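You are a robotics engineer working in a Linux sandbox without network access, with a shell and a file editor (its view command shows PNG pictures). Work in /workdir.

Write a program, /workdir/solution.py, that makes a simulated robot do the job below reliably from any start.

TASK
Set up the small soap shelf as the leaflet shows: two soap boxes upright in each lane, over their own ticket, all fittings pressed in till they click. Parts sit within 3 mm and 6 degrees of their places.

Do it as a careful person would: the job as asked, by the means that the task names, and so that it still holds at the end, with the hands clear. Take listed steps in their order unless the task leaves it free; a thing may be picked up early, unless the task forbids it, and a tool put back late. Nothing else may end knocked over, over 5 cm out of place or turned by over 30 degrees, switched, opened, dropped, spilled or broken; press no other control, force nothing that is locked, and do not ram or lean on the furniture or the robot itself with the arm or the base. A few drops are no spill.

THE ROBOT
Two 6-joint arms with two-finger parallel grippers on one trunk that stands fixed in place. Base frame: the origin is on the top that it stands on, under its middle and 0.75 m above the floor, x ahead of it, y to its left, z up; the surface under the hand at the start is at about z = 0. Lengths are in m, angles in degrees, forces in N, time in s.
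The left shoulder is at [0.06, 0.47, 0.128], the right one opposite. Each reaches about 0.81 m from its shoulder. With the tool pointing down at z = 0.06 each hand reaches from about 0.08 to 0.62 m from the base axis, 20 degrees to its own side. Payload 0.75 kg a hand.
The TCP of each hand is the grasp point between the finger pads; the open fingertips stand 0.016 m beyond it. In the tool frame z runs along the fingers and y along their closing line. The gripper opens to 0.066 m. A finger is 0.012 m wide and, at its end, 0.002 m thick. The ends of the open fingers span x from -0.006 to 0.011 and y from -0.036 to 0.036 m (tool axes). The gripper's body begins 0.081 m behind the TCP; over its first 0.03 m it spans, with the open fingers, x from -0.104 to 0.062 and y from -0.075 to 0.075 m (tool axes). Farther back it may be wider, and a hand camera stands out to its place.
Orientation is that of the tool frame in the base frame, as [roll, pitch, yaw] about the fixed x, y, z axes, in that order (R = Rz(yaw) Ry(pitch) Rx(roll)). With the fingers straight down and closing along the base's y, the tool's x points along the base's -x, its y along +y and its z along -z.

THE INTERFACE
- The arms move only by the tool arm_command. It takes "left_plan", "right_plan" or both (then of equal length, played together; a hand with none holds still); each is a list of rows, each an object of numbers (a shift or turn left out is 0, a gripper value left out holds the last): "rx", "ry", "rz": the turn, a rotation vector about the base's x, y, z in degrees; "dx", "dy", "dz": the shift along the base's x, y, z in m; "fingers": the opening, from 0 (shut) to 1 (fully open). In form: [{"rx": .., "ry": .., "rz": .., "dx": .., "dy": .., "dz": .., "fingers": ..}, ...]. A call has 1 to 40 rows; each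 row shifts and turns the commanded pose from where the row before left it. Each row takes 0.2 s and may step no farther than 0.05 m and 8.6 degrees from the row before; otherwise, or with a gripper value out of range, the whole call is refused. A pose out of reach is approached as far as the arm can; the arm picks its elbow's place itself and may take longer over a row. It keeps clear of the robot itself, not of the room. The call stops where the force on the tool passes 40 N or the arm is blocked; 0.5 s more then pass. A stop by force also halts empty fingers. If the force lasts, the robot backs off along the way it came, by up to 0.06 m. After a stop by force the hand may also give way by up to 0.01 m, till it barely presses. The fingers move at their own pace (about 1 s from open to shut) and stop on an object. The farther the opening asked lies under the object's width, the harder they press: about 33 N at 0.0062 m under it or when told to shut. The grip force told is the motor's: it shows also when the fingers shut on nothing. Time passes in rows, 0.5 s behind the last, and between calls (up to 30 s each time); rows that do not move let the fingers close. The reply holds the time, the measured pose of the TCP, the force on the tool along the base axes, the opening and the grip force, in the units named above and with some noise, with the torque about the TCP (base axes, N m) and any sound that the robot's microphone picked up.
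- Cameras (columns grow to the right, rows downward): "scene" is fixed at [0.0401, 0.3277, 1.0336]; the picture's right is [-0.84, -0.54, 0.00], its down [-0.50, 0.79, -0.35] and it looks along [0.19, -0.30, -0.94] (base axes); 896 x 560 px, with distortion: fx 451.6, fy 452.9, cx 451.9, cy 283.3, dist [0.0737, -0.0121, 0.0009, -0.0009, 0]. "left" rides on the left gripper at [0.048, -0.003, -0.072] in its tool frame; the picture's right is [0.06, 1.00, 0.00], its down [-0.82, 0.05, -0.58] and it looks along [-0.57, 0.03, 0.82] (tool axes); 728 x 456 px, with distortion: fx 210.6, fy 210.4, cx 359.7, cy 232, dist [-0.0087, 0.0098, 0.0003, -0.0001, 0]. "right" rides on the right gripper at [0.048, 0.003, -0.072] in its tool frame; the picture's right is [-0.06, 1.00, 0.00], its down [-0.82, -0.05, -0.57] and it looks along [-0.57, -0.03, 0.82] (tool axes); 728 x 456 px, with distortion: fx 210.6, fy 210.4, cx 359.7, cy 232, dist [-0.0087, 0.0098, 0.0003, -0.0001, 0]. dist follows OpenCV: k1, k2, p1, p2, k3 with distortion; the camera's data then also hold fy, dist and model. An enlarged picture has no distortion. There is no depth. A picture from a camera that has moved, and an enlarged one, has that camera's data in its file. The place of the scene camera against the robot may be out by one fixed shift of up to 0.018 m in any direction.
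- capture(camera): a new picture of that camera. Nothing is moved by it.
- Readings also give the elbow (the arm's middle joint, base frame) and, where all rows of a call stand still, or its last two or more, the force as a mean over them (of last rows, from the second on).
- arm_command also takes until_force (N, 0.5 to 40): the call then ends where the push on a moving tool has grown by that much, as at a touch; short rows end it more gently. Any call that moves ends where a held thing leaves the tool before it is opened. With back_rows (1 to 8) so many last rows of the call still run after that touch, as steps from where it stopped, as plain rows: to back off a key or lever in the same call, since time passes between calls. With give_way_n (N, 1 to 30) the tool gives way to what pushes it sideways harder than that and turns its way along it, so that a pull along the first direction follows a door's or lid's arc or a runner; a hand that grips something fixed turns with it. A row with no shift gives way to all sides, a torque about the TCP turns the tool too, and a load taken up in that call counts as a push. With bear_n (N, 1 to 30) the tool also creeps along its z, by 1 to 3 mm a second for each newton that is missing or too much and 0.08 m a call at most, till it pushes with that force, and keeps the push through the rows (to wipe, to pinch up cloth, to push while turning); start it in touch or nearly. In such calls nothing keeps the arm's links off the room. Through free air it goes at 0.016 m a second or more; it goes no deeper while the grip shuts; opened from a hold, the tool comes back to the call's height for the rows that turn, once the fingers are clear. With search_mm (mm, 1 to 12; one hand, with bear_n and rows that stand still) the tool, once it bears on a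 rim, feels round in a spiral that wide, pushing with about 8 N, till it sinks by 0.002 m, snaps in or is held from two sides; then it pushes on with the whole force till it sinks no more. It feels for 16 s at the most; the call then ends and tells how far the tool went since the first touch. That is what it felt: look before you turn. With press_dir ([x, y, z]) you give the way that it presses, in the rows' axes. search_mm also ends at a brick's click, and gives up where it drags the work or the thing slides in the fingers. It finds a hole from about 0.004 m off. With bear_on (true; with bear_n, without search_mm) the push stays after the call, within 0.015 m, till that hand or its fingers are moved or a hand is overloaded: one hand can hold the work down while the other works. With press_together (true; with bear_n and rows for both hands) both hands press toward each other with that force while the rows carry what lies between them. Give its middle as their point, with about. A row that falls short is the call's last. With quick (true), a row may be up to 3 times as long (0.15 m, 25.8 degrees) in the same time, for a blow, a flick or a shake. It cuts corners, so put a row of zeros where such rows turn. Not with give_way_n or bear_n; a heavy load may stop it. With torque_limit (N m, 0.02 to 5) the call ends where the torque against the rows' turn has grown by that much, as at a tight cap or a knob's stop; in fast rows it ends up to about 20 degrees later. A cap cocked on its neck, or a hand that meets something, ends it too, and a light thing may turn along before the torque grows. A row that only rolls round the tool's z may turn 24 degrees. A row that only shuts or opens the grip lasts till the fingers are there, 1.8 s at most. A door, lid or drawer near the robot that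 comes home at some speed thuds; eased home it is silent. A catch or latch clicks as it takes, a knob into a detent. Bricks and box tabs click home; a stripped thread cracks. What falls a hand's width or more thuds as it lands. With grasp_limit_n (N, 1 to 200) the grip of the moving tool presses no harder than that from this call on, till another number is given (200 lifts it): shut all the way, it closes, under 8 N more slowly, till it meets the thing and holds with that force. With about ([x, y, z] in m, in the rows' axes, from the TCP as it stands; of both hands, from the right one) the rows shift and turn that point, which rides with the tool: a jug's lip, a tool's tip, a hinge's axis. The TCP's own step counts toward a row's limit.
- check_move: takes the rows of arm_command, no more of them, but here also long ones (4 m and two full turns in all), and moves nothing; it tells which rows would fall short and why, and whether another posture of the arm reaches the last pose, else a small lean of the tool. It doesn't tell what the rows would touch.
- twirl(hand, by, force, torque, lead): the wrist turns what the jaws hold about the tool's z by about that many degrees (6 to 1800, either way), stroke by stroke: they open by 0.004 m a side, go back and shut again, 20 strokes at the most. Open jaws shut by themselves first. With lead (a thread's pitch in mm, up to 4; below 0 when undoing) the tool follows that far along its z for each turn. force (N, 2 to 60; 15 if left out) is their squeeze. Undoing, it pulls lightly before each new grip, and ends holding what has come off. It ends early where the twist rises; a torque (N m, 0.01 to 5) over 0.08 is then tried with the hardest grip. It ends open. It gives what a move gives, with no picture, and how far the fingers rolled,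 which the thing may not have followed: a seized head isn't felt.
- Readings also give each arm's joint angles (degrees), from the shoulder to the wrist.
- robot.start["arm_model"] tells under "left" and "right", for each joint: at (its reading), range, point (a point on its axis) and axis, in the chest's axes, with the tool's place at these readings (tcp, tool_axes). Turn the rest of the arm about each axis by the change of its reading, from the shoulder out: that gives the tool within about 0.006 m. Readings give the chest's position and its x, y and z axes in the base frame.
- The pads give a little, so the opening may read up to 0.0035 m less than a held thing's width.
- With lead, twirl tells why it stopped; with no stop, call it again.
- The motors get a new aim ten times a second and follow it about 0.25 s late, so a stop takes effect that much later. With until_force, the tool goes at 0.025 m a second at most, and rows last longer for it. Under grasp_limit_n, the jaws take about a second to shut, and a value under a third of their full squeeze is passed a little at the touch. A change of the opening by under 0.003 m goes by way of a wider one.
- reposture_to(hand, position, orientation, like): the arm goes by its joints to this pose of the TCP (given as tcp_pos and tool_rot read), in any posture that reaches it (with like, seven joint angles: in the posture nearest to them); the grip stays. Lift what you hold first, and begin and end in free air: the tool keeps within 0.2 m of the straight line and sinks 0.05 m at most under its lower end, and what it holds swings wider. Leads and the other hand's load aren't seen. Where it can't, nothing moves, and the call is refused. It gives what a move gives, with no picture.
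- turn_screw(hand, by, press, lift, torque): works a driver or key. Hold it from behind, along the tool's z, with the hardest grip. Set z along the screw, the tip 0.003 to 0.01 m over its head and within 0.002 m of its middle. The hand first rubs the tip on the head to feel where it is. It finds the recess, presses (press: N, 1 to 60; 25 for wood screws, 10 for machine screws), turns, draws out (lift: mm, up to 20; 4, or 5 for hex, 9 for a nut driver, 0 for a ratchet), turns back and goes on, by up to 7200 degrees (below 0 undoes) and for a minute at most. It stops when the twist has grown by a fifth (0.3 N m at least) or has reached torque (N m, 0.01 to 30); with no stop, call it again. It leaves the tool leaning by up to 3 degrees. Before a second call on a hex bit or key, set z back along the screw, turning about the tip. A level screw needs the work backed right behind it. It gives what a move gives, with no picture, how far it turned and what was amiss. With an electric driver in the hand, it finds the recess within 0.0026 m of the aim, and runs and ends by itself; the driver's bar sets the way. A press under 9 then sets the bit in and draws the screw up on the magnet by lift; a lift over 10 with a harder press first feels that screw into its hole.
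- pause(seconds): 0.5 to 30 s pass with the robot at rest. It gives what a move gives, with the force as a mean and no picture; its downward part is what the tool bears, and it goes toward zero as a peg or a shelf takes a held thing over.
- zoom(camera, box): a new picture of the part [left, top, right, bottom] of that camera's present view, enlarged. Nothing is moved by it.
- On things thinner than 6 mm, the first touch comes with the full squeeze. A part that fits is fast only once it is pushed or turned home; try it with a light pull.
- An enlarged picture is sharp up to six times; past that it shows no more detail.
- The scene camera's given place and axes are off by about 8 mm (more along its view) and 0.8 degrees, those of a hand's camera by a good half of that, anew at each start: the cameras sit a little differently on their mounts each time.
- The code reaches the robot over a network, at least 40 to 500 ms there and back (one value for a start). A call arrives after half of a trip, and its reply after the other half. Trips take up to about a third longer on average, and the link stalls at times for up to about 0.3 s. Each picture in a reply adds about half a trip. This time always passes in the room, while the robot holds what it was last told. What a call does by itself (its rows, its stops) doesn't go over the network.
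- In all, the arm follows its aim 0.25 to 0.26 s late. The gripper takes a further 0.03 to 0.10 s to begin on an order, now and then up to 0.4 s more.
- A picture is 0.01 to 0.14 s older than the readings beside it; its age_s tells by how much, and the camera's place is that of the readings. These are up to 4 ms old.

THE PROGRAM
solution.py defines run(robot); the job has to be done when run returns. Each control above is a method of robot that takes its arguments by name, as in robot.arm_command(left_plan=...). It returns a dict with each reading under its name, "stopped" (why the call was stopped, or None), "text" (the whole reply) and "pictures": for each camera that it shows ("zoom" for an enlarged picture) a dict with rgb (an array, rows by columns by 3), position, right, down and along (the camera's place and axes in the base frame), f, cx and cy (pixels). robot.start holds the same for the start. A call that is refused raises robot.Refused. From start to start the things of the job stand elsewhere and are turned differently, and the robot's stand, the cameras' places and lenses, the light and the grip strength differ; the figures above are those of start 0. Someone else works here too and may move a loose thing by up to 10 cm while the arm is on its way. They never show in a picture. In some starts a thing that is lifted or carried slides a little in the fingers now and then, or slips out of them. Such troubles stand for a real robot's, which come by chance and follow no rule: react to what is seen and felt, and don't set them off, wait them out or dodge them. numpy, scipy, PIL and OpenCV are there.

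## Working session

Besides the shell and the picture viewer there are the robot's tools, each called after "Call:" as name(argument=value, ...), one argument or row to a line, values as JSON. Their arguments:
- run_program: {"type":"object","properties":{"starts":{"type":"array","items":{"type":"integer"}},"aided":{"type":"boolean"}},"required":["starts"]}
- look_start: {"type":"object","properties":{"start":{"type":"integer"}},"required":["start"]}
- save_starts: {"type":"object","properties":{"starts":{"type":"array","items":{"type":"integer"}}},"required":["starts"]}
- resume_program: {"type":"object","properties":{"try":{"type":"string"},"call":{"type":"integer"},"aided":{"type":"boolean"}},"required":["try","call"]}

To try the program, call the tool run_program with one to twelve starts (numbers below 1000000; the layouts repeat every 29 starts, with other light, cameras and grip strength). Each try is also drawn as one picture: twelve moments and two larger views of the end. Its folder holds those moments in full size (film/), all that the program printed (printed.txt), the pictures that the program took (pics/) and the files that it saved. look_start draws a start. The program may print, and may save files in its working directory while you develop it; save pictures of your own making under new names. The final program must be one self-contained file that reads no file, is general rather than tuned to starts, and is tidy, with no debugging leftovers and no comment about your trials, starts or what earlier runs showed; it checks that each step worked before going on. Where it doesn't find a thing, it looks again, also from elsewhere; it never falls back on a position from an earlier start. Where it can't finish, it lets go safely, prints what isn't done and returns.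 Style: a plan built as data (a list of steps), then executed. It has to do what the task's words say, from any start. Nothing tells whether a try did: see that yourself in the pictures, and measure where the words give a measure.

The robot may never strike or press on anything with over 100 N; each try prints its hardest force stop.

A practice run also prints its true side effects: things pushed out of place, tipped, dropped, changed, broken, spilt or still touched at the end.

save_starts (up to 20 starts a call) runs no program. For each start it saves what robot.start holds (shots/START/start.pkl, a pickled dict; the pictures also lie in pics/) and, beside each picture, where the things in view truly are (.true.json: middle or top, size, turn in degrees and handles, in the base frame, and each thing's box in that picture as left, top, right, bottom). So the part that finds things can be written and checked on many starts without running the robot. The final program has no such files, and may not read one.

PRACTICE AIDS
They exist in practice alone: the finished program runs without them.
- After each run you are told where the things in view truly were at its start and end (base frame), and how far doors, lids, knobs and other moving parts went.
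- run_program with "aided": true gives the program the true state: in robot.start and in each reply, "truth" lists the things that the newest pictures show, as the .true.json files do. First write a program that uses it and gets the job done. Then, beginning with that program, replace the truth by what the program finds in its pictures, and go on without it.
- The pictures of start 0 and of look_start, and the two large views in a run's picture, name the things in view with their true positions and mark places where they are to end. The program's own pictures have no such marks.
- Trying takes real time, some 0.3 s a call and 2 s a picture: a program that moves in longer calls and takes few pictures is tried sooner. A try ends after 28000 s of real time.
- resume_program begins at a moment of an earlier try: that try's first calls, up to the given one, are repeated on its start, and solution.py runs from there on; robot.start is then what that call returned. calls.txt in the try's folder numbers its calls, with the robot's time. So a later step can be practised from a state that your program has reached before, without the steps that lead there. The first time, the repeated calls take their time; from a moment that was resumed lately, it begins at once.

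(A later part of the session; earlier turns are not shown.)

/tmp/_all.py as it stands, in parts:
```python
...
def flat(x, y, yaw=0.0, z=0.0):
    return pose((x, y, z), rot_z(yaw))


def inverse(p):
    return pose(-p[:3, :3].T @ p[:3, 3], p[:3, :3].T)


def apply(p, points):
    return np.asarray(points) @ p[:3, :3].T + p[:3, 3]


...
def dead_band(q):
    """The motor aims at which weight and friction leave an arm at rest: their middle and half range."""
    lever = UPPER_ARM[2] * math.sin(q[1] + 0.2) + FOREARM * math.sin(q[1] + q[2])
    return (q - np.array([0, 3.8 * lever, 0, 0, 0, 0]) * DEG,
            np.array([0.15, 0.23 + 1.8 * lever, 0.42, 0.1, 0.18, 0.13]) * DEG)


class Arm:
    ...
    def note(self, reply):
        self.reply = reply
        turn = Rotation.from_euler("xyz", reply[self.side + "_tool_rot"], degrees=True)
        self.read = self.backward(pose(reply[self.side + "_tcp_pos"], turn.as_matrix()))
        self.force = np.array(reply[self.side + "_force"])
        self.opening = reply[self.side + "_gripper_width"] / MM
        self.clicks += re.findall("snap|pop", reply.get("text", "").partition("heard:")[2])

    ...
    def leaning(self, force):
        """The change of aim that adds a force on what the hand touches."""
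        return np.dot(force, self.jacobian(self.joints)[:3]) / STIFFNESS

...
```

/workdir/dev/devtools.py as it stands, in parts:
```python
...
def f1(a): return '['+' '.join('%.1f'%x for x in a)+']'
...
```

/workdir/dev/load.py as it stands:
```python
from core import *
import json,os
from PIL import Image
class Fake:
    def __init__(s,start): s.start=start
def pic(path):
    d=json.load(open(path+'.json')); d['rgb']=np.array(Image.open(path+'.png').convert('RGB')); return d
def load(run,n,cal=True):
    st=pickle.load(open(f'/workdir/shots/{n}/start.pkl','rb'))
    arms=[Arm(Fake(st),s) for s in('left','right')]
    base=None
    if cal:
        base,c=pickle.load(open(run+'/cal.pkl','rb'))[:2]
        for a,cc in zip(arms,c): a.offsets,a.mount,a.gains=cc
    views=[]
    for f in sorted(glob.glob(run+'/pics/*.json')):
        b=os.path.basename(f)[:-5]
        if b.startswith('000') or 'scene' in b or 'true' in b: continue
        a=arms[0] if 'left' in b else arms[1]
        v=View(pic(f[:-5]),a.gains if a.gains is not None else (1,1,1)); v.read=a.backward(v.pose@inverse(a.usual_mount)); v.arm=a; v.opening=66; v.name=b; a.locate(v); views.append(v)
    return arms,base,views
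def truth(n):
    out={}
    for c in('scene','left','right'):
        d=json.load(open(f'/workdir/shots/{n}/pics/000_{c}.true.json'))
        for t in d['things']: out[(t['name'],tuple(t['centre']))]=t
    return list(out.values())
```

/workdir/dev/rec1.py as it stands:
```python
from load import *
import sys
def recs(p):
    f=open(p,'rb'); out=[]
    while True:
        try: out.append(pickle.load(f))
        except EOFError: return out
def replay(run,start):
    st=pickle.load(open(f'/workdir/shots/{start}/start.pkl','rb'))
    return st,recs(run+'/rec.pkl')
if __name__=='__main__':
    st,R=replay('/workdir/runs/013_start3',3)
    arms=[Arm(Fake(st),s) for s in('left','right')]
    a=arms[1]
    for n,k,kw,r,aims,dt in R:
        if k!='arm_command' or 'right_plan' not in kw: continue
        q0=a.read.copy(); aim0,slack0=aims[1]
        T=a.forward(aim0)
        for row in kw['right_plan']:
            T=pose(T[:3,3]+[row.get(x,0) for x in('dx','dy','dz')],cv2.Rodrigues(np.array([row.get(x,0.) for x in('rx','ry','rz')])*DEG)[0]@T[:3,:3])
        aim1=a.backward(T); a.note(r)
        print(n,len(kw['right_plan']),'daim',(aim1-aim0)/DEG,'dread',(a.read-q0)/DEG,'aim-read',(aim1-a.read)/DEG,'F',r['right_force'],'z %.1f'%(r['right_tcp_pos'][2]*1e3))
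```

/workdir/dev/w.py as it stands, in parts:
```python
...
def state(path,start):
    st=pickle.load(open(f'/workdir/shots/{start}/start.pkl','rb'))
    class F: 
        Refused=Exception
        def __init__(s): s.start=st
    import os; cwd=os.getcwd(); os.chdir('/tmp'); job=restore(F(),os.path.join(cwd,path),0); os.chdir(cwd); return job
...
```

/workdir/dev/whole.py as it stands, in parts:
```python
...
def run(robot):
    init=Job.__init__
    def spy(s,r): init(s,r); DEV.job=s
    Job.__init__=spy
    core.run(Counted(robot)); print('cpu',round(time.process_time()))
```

```bash
cd /workdir/dev; cat devtools.py | head -230; cat tr.py t56.py t74.py w.py
```

```text
from load import *
import core,time
KIND={k.name:k for k in KINDS}
def tw(a,b): return to_twist(inverse(a)@b)/[MM,MM,MM,DEG,DEG,DEG]
def f1(a): return '['+' '.join('%.1f'%x for x in a)+']'
def slant(T): return round(np.degrees(np.arccos(min(1,-T[2,2]))))
class Dev:
    job=None; n=0; f=None; frame=np.eye(4); truth=None; tbase=None
    def true(s,thing,p):
        if not s.truth: return ''
        T=s.truth['things'] if isinstance(s.truth,dict) else s.truth
        for t in T:
            if 'base' in t['name']: s.tbase=flat(*t['centre'][:2],t['yaw']*DEG)
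        if s.tbase is None: return ''
        p=s.tbase@inverse(s.job.world.base)@p; m=apply(p,thing.kind.shape.middle)
        T=[t for t in T if thing.kind.name.split()[-1] in t['name']]
        if not T: return ' | no truth'
        t=min(T,key=lambda t:np.linalg.norm(m-t['centre']))
        if np.linalg.norm(m-t['centre'])>.04: return ' | far'
        return f" | true-mine {f1((t['centre']-m)@p[:3,:3]/MM)} yaw {((t['yaw']-yaw_of(p)/DEG+90)%(180 if thing.kind.two_faced else 360)-90):.1f} tilt {t['tilt']} vs {np.degrees(np.arccos(min(1,p[2,2]))):.1f}"
    def log(s,*a):
        if s.f is None: s.f=open('log.txt','w')
        print(*a,file=s.f,flush=True)
    def save(s,tag,img): cv2.imwrite(f'v{s.n:02d}{tag}.jpg',img[:,:,::-1])
    def move(s,job,step,m):
        s.n+=1; s.job=job; s.frame=job.world.base
        s.log(f'#{s.n} call {s.calls()} t={m.arm.reply["t"]:.0f} {step} {m.arm.side} {"final" if m.step else "RELAY to "+f1(m.way[-1][:3,3]/MM)} from {f1(m.thing.middle/MM)} tips {m.hold.grip.tips} slant {slant(m.thing.pose@m.hold.tool)}/{slant(m.way[-1]@m.hold.tool)}')
        s.dump(job)
        for t in job.world.things: t.logged=1
    def calls(s): return getattr(s.job.arms[0].robot,'n','?')
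    def dump(s,job):
        w=job.world
        pickle.dump(dict(base=w.base,arms=[(a.offsets,a.mount,a.gains,a.aim,a.mounts_told) for a in job.arms],things=[(t.kind.name,t.pose,t.fitted) for t in w.things],room=[x.corners for x in w.room.solids],clutter=w.clutter.astype('f4'),done=[PLAN.index(d) for d in job.done]),open(f'state{s.calls()}.pkl','wb'))
    def seen(s,view,job,thing,fit):
        s.log(f'  seen {fit.support:.2f} {fit.count} {f1(tw(thing.pose,fit.pose))}'+s.true(thing,fit.pose)); s.save('a',draw(view,thing.kind.traces,fit.pose,job.world.near(thing.middle,thing)))
    def held(s,view,load,fit):
        pickle.dump(dict(side=load.arm.side,kind=load.thing.kind.name,pose=load.pose,tool=view.tool,cam=view.pose,opening=view.opening,gains=load.arm.gains,truth=s.truth,base=s.job.world.base,grip=(load.grip.axis,load.grip.tips),rgb=cv2.imencode('.png',np.uint8(np.clip(view.raw*view.balance+.5,0,255)))[1],focal=view.focal,centre=view.centre,empty=np.packbits(view.empty)),open(f'held{s.calls()}.pkl','wb'))
        s.log(f'  held {fit.support:.2f} {fit.count} {f1(tw(view.tool@load.pose,fit.pose))} open {load.arm.opening:.1f}'+s.true(load.thing,fit.pose)); s.img=draw(view,load.thing.kind.traces,fit.pose); s.save('b',s.img)
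    def base(s,view,job,traces,fit):
        at=np.eye(4); at[:3,3]=apply(inverse(job.world.base),view.tool[:3,3])*(1,1,0)
        s.log(f'  base {fit.support:.2f} {fit.count} {f1(tw(job.world.base@at,fit.pose@at))}'); s.save('b',draw(view,lambda eye:traces,fit.pose,(),img=s.img,col=(255,0,255)))
    def moved(s,arm,tool,heard=''):
        R=s.frame[:3,:3]; s.log(f'    at {f1((apply(arm.tool,TIPS)-apply(tool,TIPS))@R/MM)} {f1(turn_between(tool,arm.tool)@R/DEG)} F {f1(arm.force@R)} {heard.strip()}')
    def world(s,job,views):
        s.log('  world: wanting',[k.name for k in wanting(job.world.things)],[(t.kind.name,f1(t.middle/MM),'up' if t.upright else 'LYING') for t in job.world.things if not t.fitted and getattr(t,'logged',0)==0 or not t.upright])
        for t in job.world.things: t.logged=1
    def trouble(s,job,t):
        s.log(f'  TROUBLE at call {s.calls()}: {t}; open {job.busy.opening:.1f} tips {f1(apply(job.busy.tool,TIPS)/MM)}')
        if getattr(s,'stop',0): raise SystemExit
    def gripped(s,arm,grip): s.log(f'  gripped {arm.opening:.1f} of {grip.width} F {arm.reply[arm.side+"_grip_force"]}')
    def check(s,view,job,thing,seen):
        s.log(f'  check {seen:.2f}'+s.true(thing,thing.pose)); s.save('c',draw(view,thing.kind.traces,thing.pose,job.world.near(thing.middle,thing)))
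DEV=core.DEV=Dev()
class Counted:
    def __init__(s,robot,n=0): s.r=robot; s.n=n; s.start=robot.start; s.Refused=robot.Refused; s.rec=open('rec.pkl','wb')
    def __getattr__(s,k):
        def call(**kw):
            s.n+=1; t0=time.time(); r=getattr(s.r,k)(**kw)
            pickle.dump((s.n,k,kw,{a:b for a,b in r.items() if a not in('pictures','text')},[(a.aim,) for a in DEV.job.arms] if DEV.job else 0,time.time()-t0),s.rec); s.rec.flush()
            if r.get('truth'): DEV.truth=r['truth']
            if 'heard' in r['text'] or r['stopped']: DEV.log('    >> call',s.n,k,(r['stopped'] or '')[:90],r['text'].partition('heard')[2].strip().split('\n')[0])
            return r
        return call
def restore(robot,path,n):
    d=pickle.load(open(path,'rb')); robot.start.setdefault('pictures',{})
    for side in('left','right'): robot.start['pictures'].setdefault(side,{'rgb':np.zeros((4,4,3),'u1')})
    job=Job(Counted(robot,n)); w=job.world; w.base=d['base']
    for a,c in zip(job.arms,d['arms']):
        a.offsets,a.mount,a.gains=c[:3]; a.mounts_told=c[4] if len(c)>4 else [np.zeros(6)]*999
        if len(c)>3 and abs(c[3]-a.aim).max()<2*DEG: a.aim=c[3]
        elif n: print('aim differs',a.side,(c[3]-a.aim)/DEG)
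    w.things=[Thing(KIND[k],p,f) for k,p,f in d['things']]; w.room=Shape([Solid(c/MM) for c in d['room']],12*MM); w.clutter=d['clutter']; job.focus=w.base[:3,3]; job.done=[PLAN[i] for i in d['done']]
    DEV.job=job
    return job
Dev.tumbled=lambda s,t,sc:sc>.62 and s.log('    tumbled',t.kind.name,f1(t.middle/MM),f1(t.pose[2,:3]),round(sc,2))
import sys,re
run,pat=sys.argv[1:3]
for blk in open(f'/workdir/runs/{run}/log.txt').read().split('\n#'):
    if re.search(pat,blk.split('\n')[0]) and ('TROUBLE' in blk or len(sys.argv)>3):
        L=blk.split('\n'); i=[k for k,l in enumerate(L) if 'gripped' in l]
        L=L[:2]+L[i[0]:] if i and not any('TROUBLE' in l for l in L[:i[0]]) else L
        print('\n'.join(l[:150].rstrip() for l in L))
from w import *
import sys,types
def heldview(d):
    v=View.__new__(View); v.raw=cv2.imdecode(d['rgb'],1); v.balance=np.float32([1,1,1]); v.focal,v.centre=d['focal'],d['centre']; v.size=np.array(v.rgb.shape[1::-1]); v.pose=d['cam']; v.tool=d['tool']
    v.blind=v.empty|(v.paint([(fingers(round(d['opening']),1.5),d['tool'])])>0); return v
def remeasure(f):
    d=pickle.load(open(f,'rb')); v=heldview(d); run=os.path.dirname(f); n=int(f.split('held')[-1][:-4])
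    st=max(k for k in (int(s.split('state')[-1][:-4]) for s in glob.glob(run+'/state*.pkl')) if k<=n)
    S=pickle.load(open(f'{run}/state{st}.pkl','rb')); W=World(); W.base=S['base']; W.things=[Thing(KIND[k],p,ft) for k,p,ft in S['things'] if ft]
    job=Job.__new__(Job); job.world=W; job.load=Load(None,Thing(KIND[d['kind']],np.eye(4)),None,d['pose'],[]); out={}
    DEV.held=lambda view,load,fit: out.update(fit=fit)
    job.measure_load(v); DEV.truth=d['truth']; DEV.job=job; DEV.tbase=None
    return d,v,job.load,out['fit']
if __name__=='__main__':
    for f in sys.argv[1:]:
        d,v,load,fit=remeasure(f); t=tw(v.tool@d['pose'],fit.pose)
        if fit.support<.7 or abs(t[4])>4: print(f[8:],d['kind'],f'{fit.support:.2f}',fit.count,f1(t),DEV.true(load.thing,fit.pose),flush=True)
from w import *
def trace(run,n0,n1,n2,side,name):
    job=state(f'{run}/state{n0}.pkl',int(run.split('start')[-1])%29); a=job.arms[side=='right']; W=job.world; tb=None
    for n,k,kw,r,aims,dt in recs(run+'/rec.pkl'):
        T=r.get('truth') or []; T=T['things'] if isinstance(T,dict) else T
        for t in T:
            if 'base' in t['name']: tb=flat(*t['centre'][:2],t['yaw']*DEG)
        if n1<=n<=n2:
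            if side+'_tcp_pos' in r: a.note(r)
            tool=inverse(W.base)@a.tool; c=[t for t in T if name in t['name']]
            t=min(c,key=lambda t:np.linalg.norm(apply(inverse(tb),t['centre'])-apply(tool,TIPS)))
            print(n,k[:3],'tips',f1(apply(tool,TIPS)/MM),'part',f1(apply(inverse(tb),t['centre'])/MM),'tilt',t['tilt'],'yaw',round((t['yaw']-yaw_of(tb)/DEG+90)%180-90),'q',np.round(a.joints/DEG,1),'F',f1(a.force@W.base[:3,:3]))
trace('../runs/'+sys.argv[1],*map(int,sys.argv[2:5]),*sys.argv[5:])
from rec1 import *
from devtools import *
def state(path,start):
    st=pickle.load(open(f'/workdir/shots/{start}/start.pkl','rb'))
    class F: 
        Refused=Exception
        def __init__(s): s.start=st
    import os; cwd=os.getcwd(); os.chdir('/tmp'); job=restore(F(),os.path.join(cwd,path),0); os.chdir(cwd); return job
def why(W,arm,q,op,ign=None):
    tool=arm.forward(q); o=[]
    for nm,shape in(('fingers',fingers(op)),*((f'body{i}',Shape([b],5*MM)) for i,b in enumerate(BODY))):
      for (n,b),m in zip(list(zip(('room','stand','base'),W.fixed))+[(t.kind.name,t.body) for t in W.things if t is not ign],[10,8,1]+[1 if t.fitted else 4 for t in W.things if t is not ign]):
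        g=gap((shape,tool),b)
        if g<(m+2)*MM: o.append((nm,n,round(g/MM)))
    elbow,corner=arm.elbow(q); wrist = tool[:3, 3] - tool[:3, 2] * HAND
    l1=np.linspace(arm.shoulder, elbow, 10); l2=np.linspace(elbow, wrist + unit(elbow - wrist) * 0.105, 8)
    for n,g in(('upper',gripper(op).nearest(apply(inverse(tool),l1),.1)-.025),('fore',gripper(op).nearest(apply(inverse(tool),l2),.1)-.025),('elbow',W.room.nearest(np.r_[l1,l2,[corner]],.1)-.045),('clutter',gripper(op).nearest(apply(inverse(tool),W.clutter),.1)-.006),('table',apply(tool,gripper(op).corners)[:,2].min()-.002)):
        if g<.002: o.append((n,round(g/MM)))
    return o
def explain(W,opts,k=8):
    for o in sorted(opts,key=lambda o:o.strain)[:k]: print('  ',o.arm.side,o.hold.grip.tips,round(o.strain,1),round(o.cost,1),slant(o.way[-1]@o.hold.tool),[why(W,o.arm,o.arm.backward(w@o.hold.tool),o.opening,o.thing) for w in (o.way[-1],o.way[0])])
def pic_of(run):
    """call number -> picture number"""
    caps=[r[0] for r in recs(run+'/rec.pkl') if r[1]=='capture']
    nums=sorted({int(os.path.basename(f).split('_')[0]) for f in glob.glob(run+'/pics/*.png')}-{0})
    return dict(zip(caps,nums[-len(caps):]))
def cmap(W,box=(.2,.8,-.75,-.2),s=1500):
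    "top view of the clutter's heights: x up, y left"
    x0,x1,y0,y1=box; img=np.zeros((int((x1-x0)*s),int((y1-y0)*s),3),'u1'); P=lambda p:(int((y1-p[1])*s),int((x1-p[0])*s))
    for c in W.clutter[np.argsort(W.clutter[:,2])]:
        a=np.array(P(c)); cv2.rectangle(img,a-3,a+3,cv2.applyColorMap(np.uint8([[c[2]/.15*255]]),cv2.COLORMAP_JET)[0,0].tolist(),-1)
    for o in W.things: cv2.polylines(img,[cv2.convexHull(np.int32([P(p) for p in apply(o.pose,o.kind.shape.corners)]))],True,(255,255,255),1)
    for k in np.arange(0,.9,.1):
        cv2.putText(img,'%.1f'%k,(2,P((k,0))[1]),0,.4,(255,255,255)); cv2.putText(img,'%.1f'%-k,(P((0,-k))[0],12),0,.4,(255,255,255))
    return img
```

```bash
cd /workdir/dev; python3 tr.py 043_start60 'stop'; python3 tr.py 043_start64 'stop'
```

```text
19 call 480 t=948 the back stop at 84, 44.4 mm on the base left final from [550.0 319.3 28.0] tips (0, 9, 37) slant 20/20
  seen 0.99 171 [0.4 -1.4 -0.5 -0.5 -0.2 1.5] | true-mine [-1.1 4.5 0.6] yaw -0.6 tilt 0 vs 0.5
  gripped 2.9 of 4 F 25.9
  held 0.97 116 [0.3 0.3 -1.4 -0.1 -0.2 -0.3] open 2.9 | true-mine [-0.2 -0.6 1.2] yaw -0.5 tilt 1 vs 0.3
  base 0.84 389 [0.2 0.0 -1.0 -0.1 0.1 0.0]
    at [-0.7 -0.3 -0.3] [0.2 0.4 -0.0] F [-0.1 0.0 1.5]
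    at [-0.5 0.4 -3.3] [-0.5 -0.1 0.2] F [1.0 6.8 -0.9]
    at [0.0 -0.2 5.4] [0.9 -0.1 0.1] F [0.0 0.9 4.0]
    at [0.1 -1.6 3.6] [0.7 -0.4 -0.1] F [-0.0 4.7 0.3]
    at [0.3 -2.5 2.5] [0.7 -0.4 -0.1] F [1.0 7.2 1.9]
    at [-0.2 -4.7 0.9] [0.1 -0.4 0.1] F [2.0 11.0 5.8]
    at [-0.0 -4.9 0.8] [0.1 -0.6 0.1] F [-0.4 9.7 10.6]
    at [0.1 -5.4 0.7] [0.0 -0.6 0.3] F [1.3 14.6 14.0]
    >> call 499 arm_command  : pop
    at [0.3 -7.5 0.9] [-0.4 -0.6 0.2] F [2.3 15.4 19.2]
  TROUBLE at call 499: the back stop gives way instead of going in; open 2.9 tips [170.7 -30.2 51.4]
  held 1.00 127 [-0.4 8.9 -0.8 9.7 0.5 0.5] open 2.9 | true-mine [-0.1 -1.6 3.1] yaw -0.5 tilt 10 vs 9.7
  TROUBLE at call 503: the back stop has slid in the fingers; open 2.9 tips [176.6 -47.7 116.9]
  held 0.87 110 [0.3 -1.2 -0.1 -1.2 -0.3 -0.2] open 2.9 | true-mine [0.1 -1.2 2.8] yaw -0.0 tilt 0 vs 1.4
  base 0.83 426 [0.2 -0.1 -0.9 -0.1 -0.0 0.0]
    at [-0.2 1.7 -0.3] [0.1 -0.0 0.1] F [-0.6 0.2 1.4]
    at [-0.4 1.4 0.7] [-0.3 0.2 -0.0] F [-1.0 -3.5 0.4]
    at [0.9 0.4 0.3] [-0.6 -0.1 0.1] F [-0.8 -5.8 -1.1]
    at [-0.7 -0.5 -3.3] [-0.4 0.0 0.0] F [1.3 7.4 -0.5]
    at [0.3 -0.6 0.6] [0.6 0.1 -0.2] F [1.1 6.0 -0.7]
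    >> call 512 arm_command  : snap
    at [0.3 -1.1 -1.4] [0.7 -0.1 -0.2] F [0.5 9.6 -4.9]
    at [0.2 -1.1 -1.5] [0.8 0.0 -0.2] F [1.1 9.7 -0.8]
    at [1.1 -0.7 -1.4] [0.8 -0.2 -0.1] F [1.3 4.6 0.1] released
23 call 545 t=880 the back stop at 84, 44.4 mm on the base right final from [140.0 -60.0 28.0] tips (0, 9, 37) slant 15/15
  seen 1.00 177 [-7.0 4.0 -0.3 -0.6 -0.5 -0.9] | true-mine [5.2 -2.7 0.3] yaw -0.2 tilt 0 vs 0.8
  gripped 3.0 of 4 F 26.1
  held 0.93 116 [-0.9 -0.1 -0.9 -0.3 -0.6 -0.6] open 3.0 | true-mine [-0.1 0.5 0.6] yaw 0.6 tilt 4 vs 3.1
  base 0.75 322 [1.6 0.1 0.1 0.1 -0.6 -0.3]
    at [-2.3 0.9 2.4] [0.4 0.5 0.3] F [5.3 -5.9 -1.4]
    at [-0.1 -1.2 1.5] [-0.1 -0.1 0.0] F [-0.7 0.4 2.0]
    at [0.7 -0.9 -1.2] [-0.2 -0.3 -0.0] F [-8.4 6.8 0.2]
    at [0.1 -0.6 4.2] [0.4 0.3 -0.2] F [-7.3 4.3 -0.1]
    at [0.8 -0.6 0.5] [-0.1 0.9 -0.5] F [-6.9 6.0 0.6]
    at [1.4 -0.5 0.4] [-0.4 1.3 -0.7] F [-2.7 6.1 3.1]
    at [1.5 -1.0 0.3] [-1.1 1.8 -1.0] F [-1.8 6.5 3.9]
    at [1.3 -1.5 0.4] [-1.3 1.9 -1.0] F [-10.0 13.7 9.9]
    at [1.5 -2.2 0.3] [-2.1 2.5 -1.3] F [-6.7 12.4 14.2]
    at [1.3 -3.3 0.2] [-2.3 2.5 -1.4] F [-8.6 14.4 16.3]
    at [1.3 -4.6 0.1] [-3.0 3.1 -1.6] F [-9.4 16.5 20.8]
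    at [1.2 -6.7 -1.4] [-3.5 3.2 -1.8] F [-12.8 19.6 22.4]
  TROUBLE at call 568: the back stop gives way instead of going in; open 3.2 tips [452.4 -40.3 49.9]
  held 0.97 122 [-0.7 8.7 2.3 9.2 0.9 0.7] open 3.0 | true-mine [-0.5 -0.3 0.6] yaw 0.3 tilt 14 vs 12.8
  TROUBLE at call 572: the back stop has slid in the fingers; open 3.0 tips [467.3 -40.9 119.8]
  held 0.99 126 [0.1 0.5 -0.2 0.4 -0.1 -0.0] open 3.0 | true-mine [4.0 4.7 1.3] yaw -0.3 tilt 1 vs 0.3
    at [-1.7 0.5 -0.2] [-0.1 -0.0 0.1] F [-0.8 1.0 1.9]
    at [0.1 0.3 -0.6] [0.1 -0.0 -0.0] F [-1.0 0.9 1.2]
    at [1.8 -0.4 -0.8] [0.0 0.0 -0.2] F [-0.4 -0.4 2.2]
    at [1.9 -0.7 -1.3] [-0.1 -0.0 -0.2] F [-0.6 0.1 2.6]
    at [2.0 -0.8 -1.5] [-0.1 -0.0 -0.2] F [-0.5 -0.2 3.3]
    at [2.5 -0.6 -1.5] [0.0 -0.2 -0.0] F [-1.5 2.3 -1.0] released
```

```bash
cd /workdir/dev; python3 tr.py 043_start60 'divider'; python3 tr.py 043_start62 'ticket|flag'; python3 tr.py 043_start64 'ticket'
```

```text
4 call 138 t=315 the divider at 126, 14 mm on the base left final from [247.5 413.2 23.0] tips (0, 0, 18) slant 10/10
  seen 1.00 227 [-0.9 1.7 -0.1 0.1 -0.2 1.0] | true-mine [-2.4 -4.9 0.1] yaw -0.5 tilt 0 vs 0.2
  gripped 2.0 of 3 F 25.9
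  held 0.92 126 [-0.0 -0.5 0.1 -0.5 -0.6 -0.2] open 2.0 | true-mine [0.3 1.1 0.6] yaw -0.7 tilt 0 vs 0.5
  base 0.66 563 [0.2 0.6 -0.5 0.1 -0.0 0.0]
    at [0.4 1.2 0.8] [0.2 0.1 -0.2] F [-0.2 0.6 1.6]
    at [1.2 0.6 0.2] [0.2 0.1 -0.2] F [0.1 1.0 1.7]
    at [0.2 -2.6 -1.9] [-1.0 0.1 -0.0] F [-1.1 -7.2 0.1]
    at [-0.6 1.1 -1.3] [-0.1 0.1 0.2] F [-0.3 -5.6 -0.1]
    at [-0.2 1.5 3.5] [0.5 -0.2 0.1] F [0.9 6.8 13.2]
    at [-0.2 1.5 3.4] [0.6 -0.1 -0.1] F [1.4 4.4 16.6]
    at [-0.2 1.3 3.3] [0.9 0.1 -0.2] F [0.5 1.1 18.2]
    at [-0.5 1.1 3.3] [1.1 0.2 -0.2] F [0.3 2.6 22.6]
    at [-0.6 1.1 2.8] [1.2 0.3 -0.2] F [1.2 4.5 27.1]
  TROUBLE at call 157: the divider does not click; open 2.1 tips [121.5 -15.1 33.5]
  held 0.78 108 [-0.1 -0.3 0.1 -1.2 0.2 -0.0] open 2.0 | true-mine [0.8 1.0 1.5] yaw -0.8 tilt 2 vs 1.4
  base 0.63 534 [0.3 0.2 -0.6 0.1 -0.0 0.0]
    at [0.4 0.5 -0.2] [0.0 0.0 -0.2] F [0.3 0.4 1.7]
    at [0.1 -0.3 0.3] [0.0 0.0 -0.1] F [-0.5 1.0 1.1]
    >> call 164 arm_command  : snap
    at [0.0 -0.2 0.3] [0.0 0.1 -0.0] F [0.9 0.8 2.9]
    at [-0.2 -0.0 -0.7] [0.0 -0.0 0.0] F [1.0 4.2 13.6]
    at [0.2 0.6 -1.3] [0.3 -0.1 -0.0] F [0.0 1.6 0.4] released
27 call 608 t=1089 the orange ticket at 84, -64.7 mm on the base right final from [140.0 -300.0 15.5] tips (0, 1, 12) slant 0/0
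  seen 1.00 122 [-0.9 -2.3 -0.1 0.3 -0.1 0.1] | far
  gripped 52.9 of 54 F 33.0
  held 0.80 43 [-0.2 -1.3 -0.3 -0.7 -0.0 0.4] open 52.9 | far
  base 0.62 423 [-1.0 -0.9 -1.0 0.1 -0.4 0.1]
    at [-0.5 -0.1 0.4] [0.0 0.2 -0.2] F [-1.8 1.6 2.0]
    at [-0.2 -0.2 1.1] [0.0 0.2 -0.1] F [-0.4 -0.2 4.4]
    at [-0.3 -0.4 11.2] [0.1 0.4 -0.1] F [8.2 -4.9 18.9]
    at [-0.0 -0.5 11.0] [0.3 0.4 -0.0] F [10.7 -6.7 17.7]
    at [0.2 -0.8 10.6] [0.3 0.4 -0.2] F [2.7 -2.6 27.4]
  TROUBLE at call 624: the orange ticket does not click; open 52.9 tips [342.3 -28.6 35.5]
  held 0.81 44 [-0.1 -0.6 -0.1 -0.4 0.0 -0.1] open 52.9 | far
  base 0.64 412 [-0.7 -1.0 -1.1 0.1 -0.5 0.0]
    at [-0.5 0.0 -0.7] [-0.0 0.2 -0.0] F [-1.4 1.2 2.4]
    at [0.8 -1.4 1.6] [-0.4 -0.7 -0.1] F [3.9 -3.2 6.3]
    at [0.9 -1.4 1.3] [-0.4 -0.7 0.0] F [3.5 -3.8 6.4]
    at [1.1 -1.4 -0.8] [-0.5 -0.4 0.1] F [4.7 -4.6 10.4]
    at [1.1 -1.3 -0.9] [-0.5 -0.4 0.2] F [14.4 -11.0 6.5]
    >> call 634 arm_command  : snap
    at [1.0 -1.2 4.8] [-0.3 -0.1 0.2] F [9.8 -9.1 16.9]
    at [1.0 -1.3 4.7] [-0.3 -0.1 0.2] F [5.8 -5.6 15.1]
    at [-0.5 1.4 4.7] [0.4 0.3 0.2] F [-0.5 -0.1 -0.2] released
28 call 637 t=1165 the flag at 134, -65 mm on the base right final from [420.4 -209.4 51.9] tips (0, 0, 24) slant 5/5
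  seen 0.98 121 [-1.0 -1.2 -0.0 -0.8 -0.2 -0.4] | no truth
  gripped 4.8 of 6 F 32.9
  held 0.73 62 [-0.9 1.8 -0.1 2.0 1.0 -0.9] open 4.8 | no truth
  base 0.58 222 [-0.7 -0.3 0.5 -0.0 0.2 -0.0]
    at [1.0 0.9 0.2] [-0.0 -0.2 0.0] F [-2.5 1.6 2.8]
    at [0.4 -0.6 -1.4] [-0.1 -0.4 -0.1] F [1.7 -1.5 0.3]
    at [-1.8 -0.3 1.6] [0.1 0.4 0.2] F [-1.3 0.9 2.4]
    at [-1.0 -0.8 -0.2] [0.1 0.3 0.2] F [-1.3 0.6 1.3]
    at [-0.4 0.3 4.8] [0.3 0.0 0.1] F [1.0 -1.2 8.8]
    at [-0.9 0.1 4.5] [0.4 0.2 0.0] F [-2.7 1.1 17.6]
    at [-0.8 -0.1 4.3] [0.6 0.0 0.2] F [-0.5 -1.0 16.8]
    at [-0.5 -0.6 3.9] [0.6 0.1 0.2] F [-3.6 -0.1 22.8]
    at [-0.1 -0.9 3.7] [0.6 0.0 0.3] F [-5.1 0.3 26.6]
  TROUBLE at call 656: the flag does not click; open 4.8 tips [342.5 -78.1 41.7]
  held 0.81 62 [-0.2 -0.2 -0.1 -1.2 0.5 0.1] open 4.8 | no truth
  base 0.76 261 [-0.9 -0.8 -1.0 -0.3 0.1 -0.2]
    at [-0.2 0.1 0.7] [0.1 0.2 0.0] F [-1.4 1.7 3.3]
    at [0.6 -0.1 -0.4] [-0.1 -0.1 -0.1] F [-0.7 0.2 2.5]
    at [0.4 1.0 5.0] [0.0 0.0 -0.1] F [1.9 0.8 10.0]
    >> call 664 arm_command  : snap
    wiggle
    at [1.2 0.3 -0.6] [0.2 -0.3 -0.2] F [4.7 -2.3 3.6]
    at [1.2 0.3 -0.6] [0.2 -0.3 -0.2] F [0.4 0.8 12.9]
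    at [1.3 0.4 -0.4] [0.2 -0.4 -0.1] F [-0.6 -0.4 -0.9] released
  inspect the divider at -126, 14 mm on the base 0.78
  inspect the divider at -42, 14 mm on the base 0.72
  inspect the divider at 42, 14 mm on the base 0.58
  inspect the divider at 126, 14 mm on the base 0.77
  inspect the front fence at -84, -36 mm on the base 0.89
  inspect the front fence at 0, -36 mm on the base 0.88
  inspect the front fence at 84, -36 mm on the base 0.81
  inspect the lavender box at -84, -18 mm on the base 1.0
  inspect the olive box at 0, -18 mm on the base 0.93
  inspect the orange box at 84, -18 mm on the base 0.97
  inspect the lavender box at -84, 13.5 mm on the base 0.99
  inspect the olive box at 0, 13.5 mm on the base 0.96
  inspect the orange box at 84, 13.5 mm on the base 1.0
  inspect the back stop at -84, 44.4 mm on the base 0.97
  inspect the back stop at 0, 44.4 mm on the base 0.95
  inspect the back stop at 84, 44.4 mm on the base 0.95
  inspect the lavender ticket at -84, -64.7 mm on the base 0.9
  inspect the olive ticket at 0, -64.7 mm on the base 0.78
  inspect the orange ticket at 84, -64.7 mm on the base 0.85
  inspect the flag at 134, -65 mm on the base 0.71

27 call 641 t=1092 the orange ticket at 84, -64.7 mm on the base right final from [269.2 65.6 15.5] tips (0, 1, 12) slant 10/10
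  seen 1.00 122 [-2.6 1.1 0.0 0.1 -0.1 -0.3] | far
  gripped 53.1 of 54 F 26.6
  held 0.91 40 [-0.6 0.1 0.3 -0.1 0.2 0.2] open 53.1 | far
  base 0.72 422 [-1.2 0.3 -0.3 0.2 -0.3 0.0]
    at [-1.0 0.5 -0.7] [-0.0 -0.2 0.1] F [-1.0 0.2 2.0]
    at [-0.4 -0.5 0.1] [0.0 -0.1 0.1] F [-1.7 0.7 2.7]
    at [-0.0 -0.4 4.9] [-0.1 0.3 -0.0] F [0.9 -2.5 7.6]
    at [-0.1 -0.5 3.5] [-0.2 0.6 -0.4] F [-0.4 0.0 12.1]
    at [0.1 -0.6 3.1] [-0.3 0.7 -0.4] F [-4.9 4.6 18.9]
    at [0.2 -0.5 3.2] [-0.3 0.9 -0.3] F [-3.3 4.7 18.2]
    at [0.2 -0.6 3.2] [-0.7 1.1 -0.4] F [-10.8 9.3 26.1]
  TROUBLE at call 659: the orange ticket does not click; open 53.1 tips [340.8 -38.0 24.0]
  held 1.00 77 [-0.5 0.4 -0.3 0.6 -0.1 0.1] open 53.1 | far
    at [0.4 0.7 -0.1] [0.1 0.0 0.2] F [-1.2 0.2 2.4]
    at [0.1 -0.7 -0.5] [-0.3 -0.2 0.2] F [-0.1 0.4 2.1]
    at [-0.3 -0.1 -0.3] [0.3 0.1 0.1] F [0.1 -0.4 4.9]
    at [-0.4 0.0 -0.4] [0.3 0.1 0.1] F [-0.8 2.9 9.1]
    at [-0.4 -0.1 -0.3] [0.3 0.1 0.2] F [-1.4 2.9 9.5]
    at [-0.8 -0.5 -0.3] [0.3 0.2 0.1] F [0.8 -0.4 -1.1] released
```

```bash
cd /workdir/dev; cat > t75.py <<'E'
from w import *
def trace(run,n0,n1,n2,side,name):
    job=state(f'{run}/state{n0}.pkl',int(run.split('start')[-1])%29); a=job.arms[side=='right']; W=job.world; tb=None
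    R=list(recs(run+'/rec.pkl')); q0=None
    for i,(n,k,kw,r,aims,dt) in enumerate(R):
        T=r.get('truth') or []; T=T['things'] if isinstance(T,dict) else T
        for t in T:
            if 'base' in t['name']: tb=flat(*t['centre'][:2],t['yaw']*DEG)
        if n1<=n<=n2:
            if side+'_tcp_pos' in r: a.note(r)
            aim=R[i+1][4][side=='right'][0]
            mid,half=dead_band(a.read)
            if q0 is None: q0=a.read; print('q',np.round(a.joints/DEG,1),'half',np.round(half/DEG,2),'lean4.5',np.round(a.leaning((0,0,-4.5))/DEG,2))
            tool=inverse(W.base)@a.tool; c=[t for t in T if name in t['name']]
            t=min(c,key=lambda t:np.linalg.norm(apply(inverse(tb),t['centre'])-apply(tool,TIPS))) if c else None
            print(n,'tips',f1(apply(tool,TIPS)/MM),'part',t and f1(apply(inverse(tb),t['centre'])/MM),t and t['tilt'],'dq',np.round((a.read-q0)/DEG,2),'aim-mid',np.round((aim-mid)/DEG,2))
np.set_printoptions(suppress=True,linewidth=200)
trace('../runs/'+sys.argv[1],*map(int,sys.argv[2:5]),*sys.argv[5:])
E
python3 t75.py 043_start60 480 491 499 left stop; python3 t75.py 043_start64 545 558 568 right stop
```

```text
q [78.5 24.1 85.6 -4.2 50.7 10.7] half [0.15 1.05 0.42 0.1  0.18 0.13] lean4.5 [0.   0.51 0.4  0.27 0.46 0.  ]
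491 tips [83.3 61.7 72.3] part [83.1 52.8 64.0] 1 dq [0. 0. 0. 0. 0. 0.] aim-mid [ 0.11  1.11  0.29  0.11 -0.05  0.01]
492 tips [83.5 53.1 58.3] part [83.5 45.2 50.0] 0 dq [-0.04 -0.2   3.02  0.46 -2.21  0.18] aim-mid [ 0.13 -1.26  0.57  0.03 -0.29  0.12]
493 tips [84.0 52.8 56.0] part [84.4 44.8 47.0] 1 dq [ 0.12 -0.82  4.87 -0.01 -4.8   0.56] aim-mid [ 0.1  -0.42  0.47  0.04 -0.54 -0.04]
494 tips [84.1 51.4 54.2] part [84.7 42.6 46.0] 1 dq [-0.01 -0.84  5.23  0.55 -5.01  0.05] aim-mid [ 0.23  0.1   0.49 -0.27  0.16  0.47]
495 tips [84.3 50.5 53.1] part [84.7 42.6 44.0] 2 dq [ 0.02 -0.91  5.57  0.53 -5.28  0.09] aim-mid [ 0.2   0.67  0.54 -0.04  0.91  0.43]
496 tips [83.8 48.3 51.5] part [84.0 40.7 43.0] 5 dq [-0.03 -0.87  5.67  0.67 -4.84  0.08] aim-mid [0.25 1.13 0.83 0.04 0.94 0.44]
497 tips [83.9 48.1 51.4] part [84.0 40.7 43.0] 5 dq [-0.09 -0.9   5.76  0.93 -4.93 -0.07] aim-mid [ 0.31  1.66  1.13 -0.02  1.5   0.59]
498 tips [84.0 47.6 51.3] part [84.0 40.7 43.0] 6 dq [-0.04 -0.93  5.79  0.82 -4.84  0.25] aim-mid [0.26 2.18 1.48 0.29 1.88 0.27]
499 tips [84.3 45.4 51.4] part [83.7 39.8 43.0] 8 dq [-0.01 -1.1   5.94  0.97 -4.43  0.1 ] aim-mid [0.24 2.85 1.72 0.34 1.93 0.42]
q [ 50.6  46.2  45.5 -11.9  78.7  50.7] half [0.15 1.23 0.42 0.1  0.18 0.13] lean4.5 [0.   0.58 0.38 1.04 0.23 0.  ]
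558 tips [86.0 60.7 74.7] part [84.0 52.0 66.0] 1 dq [0. 0. 0. 0. 0. 0.] aim-mid [-0.15  1.26  0.48 -0.09  0.03  0.15]
559 tips [86.8 51.7 61.0] part [85.0 43.0 53.0] 1 dq [ 0.71 -1.5   5.4  -0.43 -3.46  1.59] aim-mid [ 0.13 -1.24  0.39 -0.07 -0.26  0.11]
560 tips [86.4 52.3 55.4] part [84.0 44.0 47.0] 1 dq [ 0.69 -1.94  7.37 -0.58 -5.75  2.22] aim-mid [-0.22 -0.78  0.39  0.08 -0.45 -0.06]
561 tips [87.1 52.3 51.8] part [85.0 44.0 43.0] 2 dq [ 0.39 -2.04  8.19  0.12 -6.59  2.37] aim-mid [ 0.08 -0.11 -0.05  0.44  0.62 -0.21]
562 tips [87.7 52.4 51.7] part [85.0 44.0 43.0] 3 dq [ 0.17 -2.23  8.5   0.59 -6.85  2.34] aim-mid [ 0.3   0.64  0.02  0.95  1.12 -0.17]
563 tips [87.7 52.0 51.5] part [85.0 44.0 43.0] 3 dq [-0.1  -2.25  8.46  1.48 -6.76  2.17] aim-mid [ 0.57  1.23  0.44  1.02  1.27 -0.  ]
564 tips [87.6 51.4 51.7] part [85.0 43.0 43.0] 3 dq [-0.12 -2.27  8.43  1.7  -6.67  2.16] aim-mid [0.59 1.81 0.84 1.67 1.42 0.  ]
565 tips [87.8 50.7 51.6] part [85.0 43.0 43.0] 4 dq [-0.45 -2.39  8.57  2.74 -6.7   1.93] aim-mid [0.92 2.51 1.08 1.5  1.68 0.24]
566 tips [87.5 49.6 51.5] part [85.0 43.0 43.0] 5 dq [-0.4  -2.39  8.55  2.89 -6.53  2.02] aim-mid [0.87 3.07 1.48 2.13 1.76 0.14]
567 tips [87.6 48.3 51.4] part [85.0 42.0 43.0] 6 dq [-0.64 -2.5   8.69  3.85 -6.47  1.9 ] aim-mid [1.11 3.75 1.72 1.93 1.93 0.26]
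568 tips [87.5 46.3 49.9] part [85.0 42.0 44.0] 7 dq [-0.63 -2.54  8.98  4.28 -6.47  2.02] aim-mid [1.1  4.35 1.8  2.17 2.17 0.14]
```

```bash
cd /workdir/dev; grep -n -B1 -A1 "pop" ../runs/04[0-3]*/log.txt | cut -c1-170 | head -60; sed -n 490,515p ../runs/043_start60/calls.txt | cut -c1-200; python3 - <<'E'
from w import *
for n,k,kw,r,aims,dt in recs('../runs/043_start60/rec.pkl'):
    T=r.get('truth') or []; T=T['things'] if isinstance(T,dict) else T
    for t in T:
        if 'base' in t['name']: tb=flat(*t['centre'][:2],t['yaw']*DEG)
    if n in(492,496,498,499,500,503,515):
        print(n,[(t['name'],f1(p/MM),t['tilt']) for t in T for p in [apply(inverse(tb),t['centre'])] if 60<p[0]/MM<100 and abs(p[1])<.08])
E
```

```text
../runs/043_start60/log.txt-379-    at [0.1 -5.4 0.7] [0.0 -0.6 0.3] F [1.3 14.6 14.0] 
../runs/043_start60/log.txt:380:    >> call 499 arm_command  : pop
../runs/043_start60/log.txt-381-    at [0.3 -7.5 0.9] [-0.4 -0.6 0.2] F [2.3 15.4 19.2] 
490 970.0 s capture
491 972.3 s arm_command
492 973.5 s arm_command
493 974.9 s arm_command
494 976.2 s arm_command
495 977.6 s arm_command
496 978.9 s arm_command
497 980.3 s arm_command
498 981.6 s arm_command
499 983.0 s arm_command
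500 984.6 s arm_command
501 987.3 s arm_command
502 989.8 s arm_command
503 990.0 s capture
504 991.5 s arm_command
505 994.4 s arm_command
506 994.6 s capture
507 996.9 s arm_command
508 998.0 s arm_command
509 999.2 s arm_command
510 1000.3 s arm_command
511 1001.7 s arm_command
512 1003.0 s arm_command
513 1004.0 s arm_command
514 1005.4 s arm_command
515 1007.9 s arm_command
492 [('orange soap box', '[81.9 11.7 47.0]', 0), ('orange soap box', '[82.4 -19.3 47.0]', 0), ('back stop', '[83.5 45.2 50.0]', 0)]
496 [('orange soap box', '[81.3 9.8 47.0]', 0), ('orange soap box', '[82.0 -20.3 47.0]', 0), ('back stop', '[84.0 40.7 43.0]', 5)]
498 [('orange soap box', '[82.2 9.5 47.0]', 1), ('orange soap box', '[82.0 -20.3 47.0]', 1), ('back stop', '[84.0 40.7 43.0]', 6)]
499 [('orange soap box', '[81.5 7.6 48.0]', 3), ('orange soap box', '[82.3 -22.5 48.0]', 3), ('back stop', '[83.7 39.8 43.0]', 8)]
500 [('orange soap box', '[81.5 7.6 48.0]', 3), ('orange soap box', '[82.3 -22.5 48.0]', 3), ('back stop', '[83.7 39.8 44.0]', 9)]
503 [('orange soap box', '[82.2 9.5 47.0]', 0), ('orange soap box', '[82.0 -20.3 47.0]', 0), ('back stop', '[84.8 57.5 109.0]', 10)]
515 [('orange soap box', '[82.2 9.5 47.0]', 0), ('orange soap box', '[82.0 -20.3 47.0]', 0), ('back stop', '[84.1 43.9 42.0]', 0)]
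```

```bash
cd /workdir/dev; ls ../runs/043_start60 | grep -v -E '^(v|held|state)[0-9]'; grep -l "pop" ../runs/*/log.txt; python3 - <<'E'
from w import *
last=None
for n,k,kw,r,aims,dt in recs('../runs/043_start60/rec.pkl'):
    T=r.get('truth') or []; T=T['things'] if isinstance(T,dict) else T
    for t in T:
        if 'base' in t['name']: tb=flat(*t['centre'][:2],t['yaw']*DEG)
    L=[(t['name'],f1(p/MM),t['tilt']) for t in T if 'fence' in t['name'] for p in [apply(inverse(tb),t['centre'])] if 60<p[0]/MM<100 and abs(p[1])<.08] if T else []
    if L and L!=last: print(n,L); last=L
    if L: ln=n
print(ln)
E
```

```text
calls.txt
film
film.png
log.txt
pics
printed.txt
rec.pkl
solution.py
../runs/017_start1/log.txt
../runs/017_start2/log.txt
../runs/017_start4/log.txt
../runs/018_start5/log.txt
../runs/018_start6/log.txt
../runs/030_start12/log.txt
../runs/031_start13/log.txt
../runs/032_start11/log.txt
../runs/037_start47/log.txt
../runs/043_start60/log.txt
211 [('front fence', '[83.7 -39.0 74.0]', 1)]
213 [('front fence', '[85.7 -36.5 45.0]', 2)]
214 [('front fence', '[85.3 -37.4 34.0]', 2)]
215 [('front fence', '[83.5 -36.8 28.0]', 0)]
556
```

```bash
cd /workdir/dev; for r in 030_start12 031_start13 032_start11 037_start47 018_start5; do echo == $r; awk '/^#/{h=$0} /pop/{print h; print p2; print p; print $0; getline; print; getline; print} {p2=p; p=$0}' ../runs/$r/log.txt | cut -c1-150; done; python3 - <<'E'
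from w import *
for n,k,kw,r,aims,dt in recs('../runs/043_start60/rec.pkl'):
    T=r.get('truth') or []; T=T['things'] if isinstance(T,dict) else T
    for t in T:
        if 'base' in t['name']: tb=flat(*t['centre'][:2],t['yaw']*DEG)
    L=[t for t in T if 'fence' in t['name'] for p in [apply(inverse(tb),t['centre'])] if 60<p[0]/MM<100 and abs(p[1])<.08] if T else []
    if L and n>470: print(n,L[0]['centre'],L[0]['tilt'],end='; ')
E
```

```text
== 030_start12
#9 call 216 t=426 the lavender box at -84, -18.6 mm on the base left final from [172.2 -39.9 25.9] tips (0, 0, 30) slant 0/0
    at [-1.9 3.3 4.6] [0.6 0.0 0.2] F [-17.5 -2.0 21.8] 
  TROUBLE at call 237: something is in the way of the hand; open 29.3 tips [348.3 174.0 65.3]
    >> call 239 arm_command  : pop
  held 0.55 53 [-6.5 0.0 3.2 0.7 13.9 -1.4] open 29.3 | true-mine [-4.6 0.7 -0.8] yaw 1.9 tilt 36 vs 14.2
  TROUBLE at call 241: the lavender box has slid in the fingers; open 29.3 tips [341.8 170.1 105.0]
== 031_start13
#1 call 146 t=297 the divider at 126, 14 mm on the base right final from [175.1 190.7 23.0] tips (0, 15, 18) slant 30/30
    >> call 163 arm_command  : snap
    at [1.2 0.3 0.1] [0.2 -0.3 -0.0] F [2.3 -1.7 4.2] wiggle
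    >> call 165 arm_command  : pop
    at [-0.9 1.6 19.6] [0.0 -0.2 -0.2] F [0.7 0.4 -4.6] up
TRIAL (2, 0) 0
== 032_start11
#3 call 115 t=250 the divider at 42, 14 mm on the base left final from [330.4 299.0 23.0] tips (0, 0, 18) slant 10/10
    at [-0.7 0.8 -0.2] [-0.3 -0.3 0.3] F [-0.7 -0.3 7.5] 
    at [-0.7 0.8 -0.2] [-0.3 -0.3 0.3] F [0.8 2.4 2.9] 
    >> call 134 arm_command  : pop
    at [-1.0 0.3 0.5] [-0.6 -0.3 0.3] F [2.9 1.0 -0.2] released
  TROUBLE at call 135: the divider has popped out again; open 21.8 tips [394.6 8.5 80.1]
== 037_start47
#16 call 415 t=582 the back stop at -84, 44.4 mm on the base left final from [322.3 410.2 28.0] tips (0, 7.5, 29) slant 0/0
  TROUBLE at call 432: the back stop has met the rim of its slot; open 3.0 tips [378.6 91.3 46.5]
    >> call 433 arm_command  : snap
    >> call 434 arm_command  : pop
  held 0.92 120 [0.1 -1.0 1.3 -1.0 -0.2 0.2] open 3.0 | true-mine [0.2 -0.5 3.6] yaw 0.6 tilt 0 vs 1.0
  base 0.74 343 [0.2 -0.2 -1.1 -0.0 -0.0 -0.3]
== 018_start5
#19 call 459 t=703 the back stop at 84, 44.4 mm on the base right final from [140.0 60.0 28.0] tips (0, 6, 29) slant 5/5
    at [1.6 -1.0 -2.6] [0.1 0.4 -0.4] F [-11.5 11.9 8.1] 
    at [1.3 -0.7 -3.2] [0.2 0.5 -0.4] F [-8.8 9.4 9.9] 
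    >> call 484 arm_command  : pop
  TROUBLE at call 484: the back stop has popped out again; open 13.9 tips [426.6 -33.4 90.9]
  world: wanting [] []
#20 call 494 t=853 the back stop at 84, 44.4 mm on the base right final from [420.1 -33.8 42.0] tips (0, 6, 29) slant 5/5
    >> call 501 arm_command  : snap
  gripped 2.8 of 4 F 33.5
    >> call 502 arm_command  : pop
  held 0.95 125 [0.5 -2.5 -2.5 -1.0 -0.5 -0.1] open 2.8 | far
  base 0.82 58 [-0.6 -0.7 -0.4 -0.1 0.1 0.1]
527 [0.149, 0.043, 0.028] 0; 528 [0.149, 0.043, 0.028] 0; 529 [0.149, 0.043, 0.028] 0; 530 [0.149, 0.043, 0.028] 0; 531 [0.149, 0.043, 0.028] 0; 532 [0.149, 0.043, 0.028] 0; 533 [0.149, 0.043, 0.028] 0; 534 [0.149, 0.043, 0.028] 0; 535 [0.149, 0.043, 0.028] 0; 536 [0.149, 0.043, 0.028] 0; 537 [0.149, 0.043, 0.028] 0; 538 [0.149, 0.043, 0.028] 0; 539 [0.149, 0.043, 0.028] 0; 540 [0.149, 0.043, 0.028] 0; 541 [0.149, 0.043, 0.028] 0; 542 [0.149, 0.043, 0.028] 0; 543 [0.149, 0.043, 0.028] 0; 544 [0.149, 0.043, 0.028] 0; 545 [0.149, 0.043, 0.028] 0; 546 [0.149, 0.043, 0.028] 0; 547 [0.149, 0.043, 0.028] 0; 548 [0.149, 0.043, 0.028] 0; 549 [0.149, 0.043, 0.028] 0; 550 [0.149, 0.043, 0.028] 0; 551 [0.149, 0.043, 0.028] 0; 552 [0.149, 0.043, 0.028] 0; 553 [0.149, 0.043, 0.028] 0; 554 [0.149, 0.043, 0.028] 0; 555 [0.149, 0.043, 0.028] 0; 556 [0.149, 0.043, 0.028] 0; 
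```

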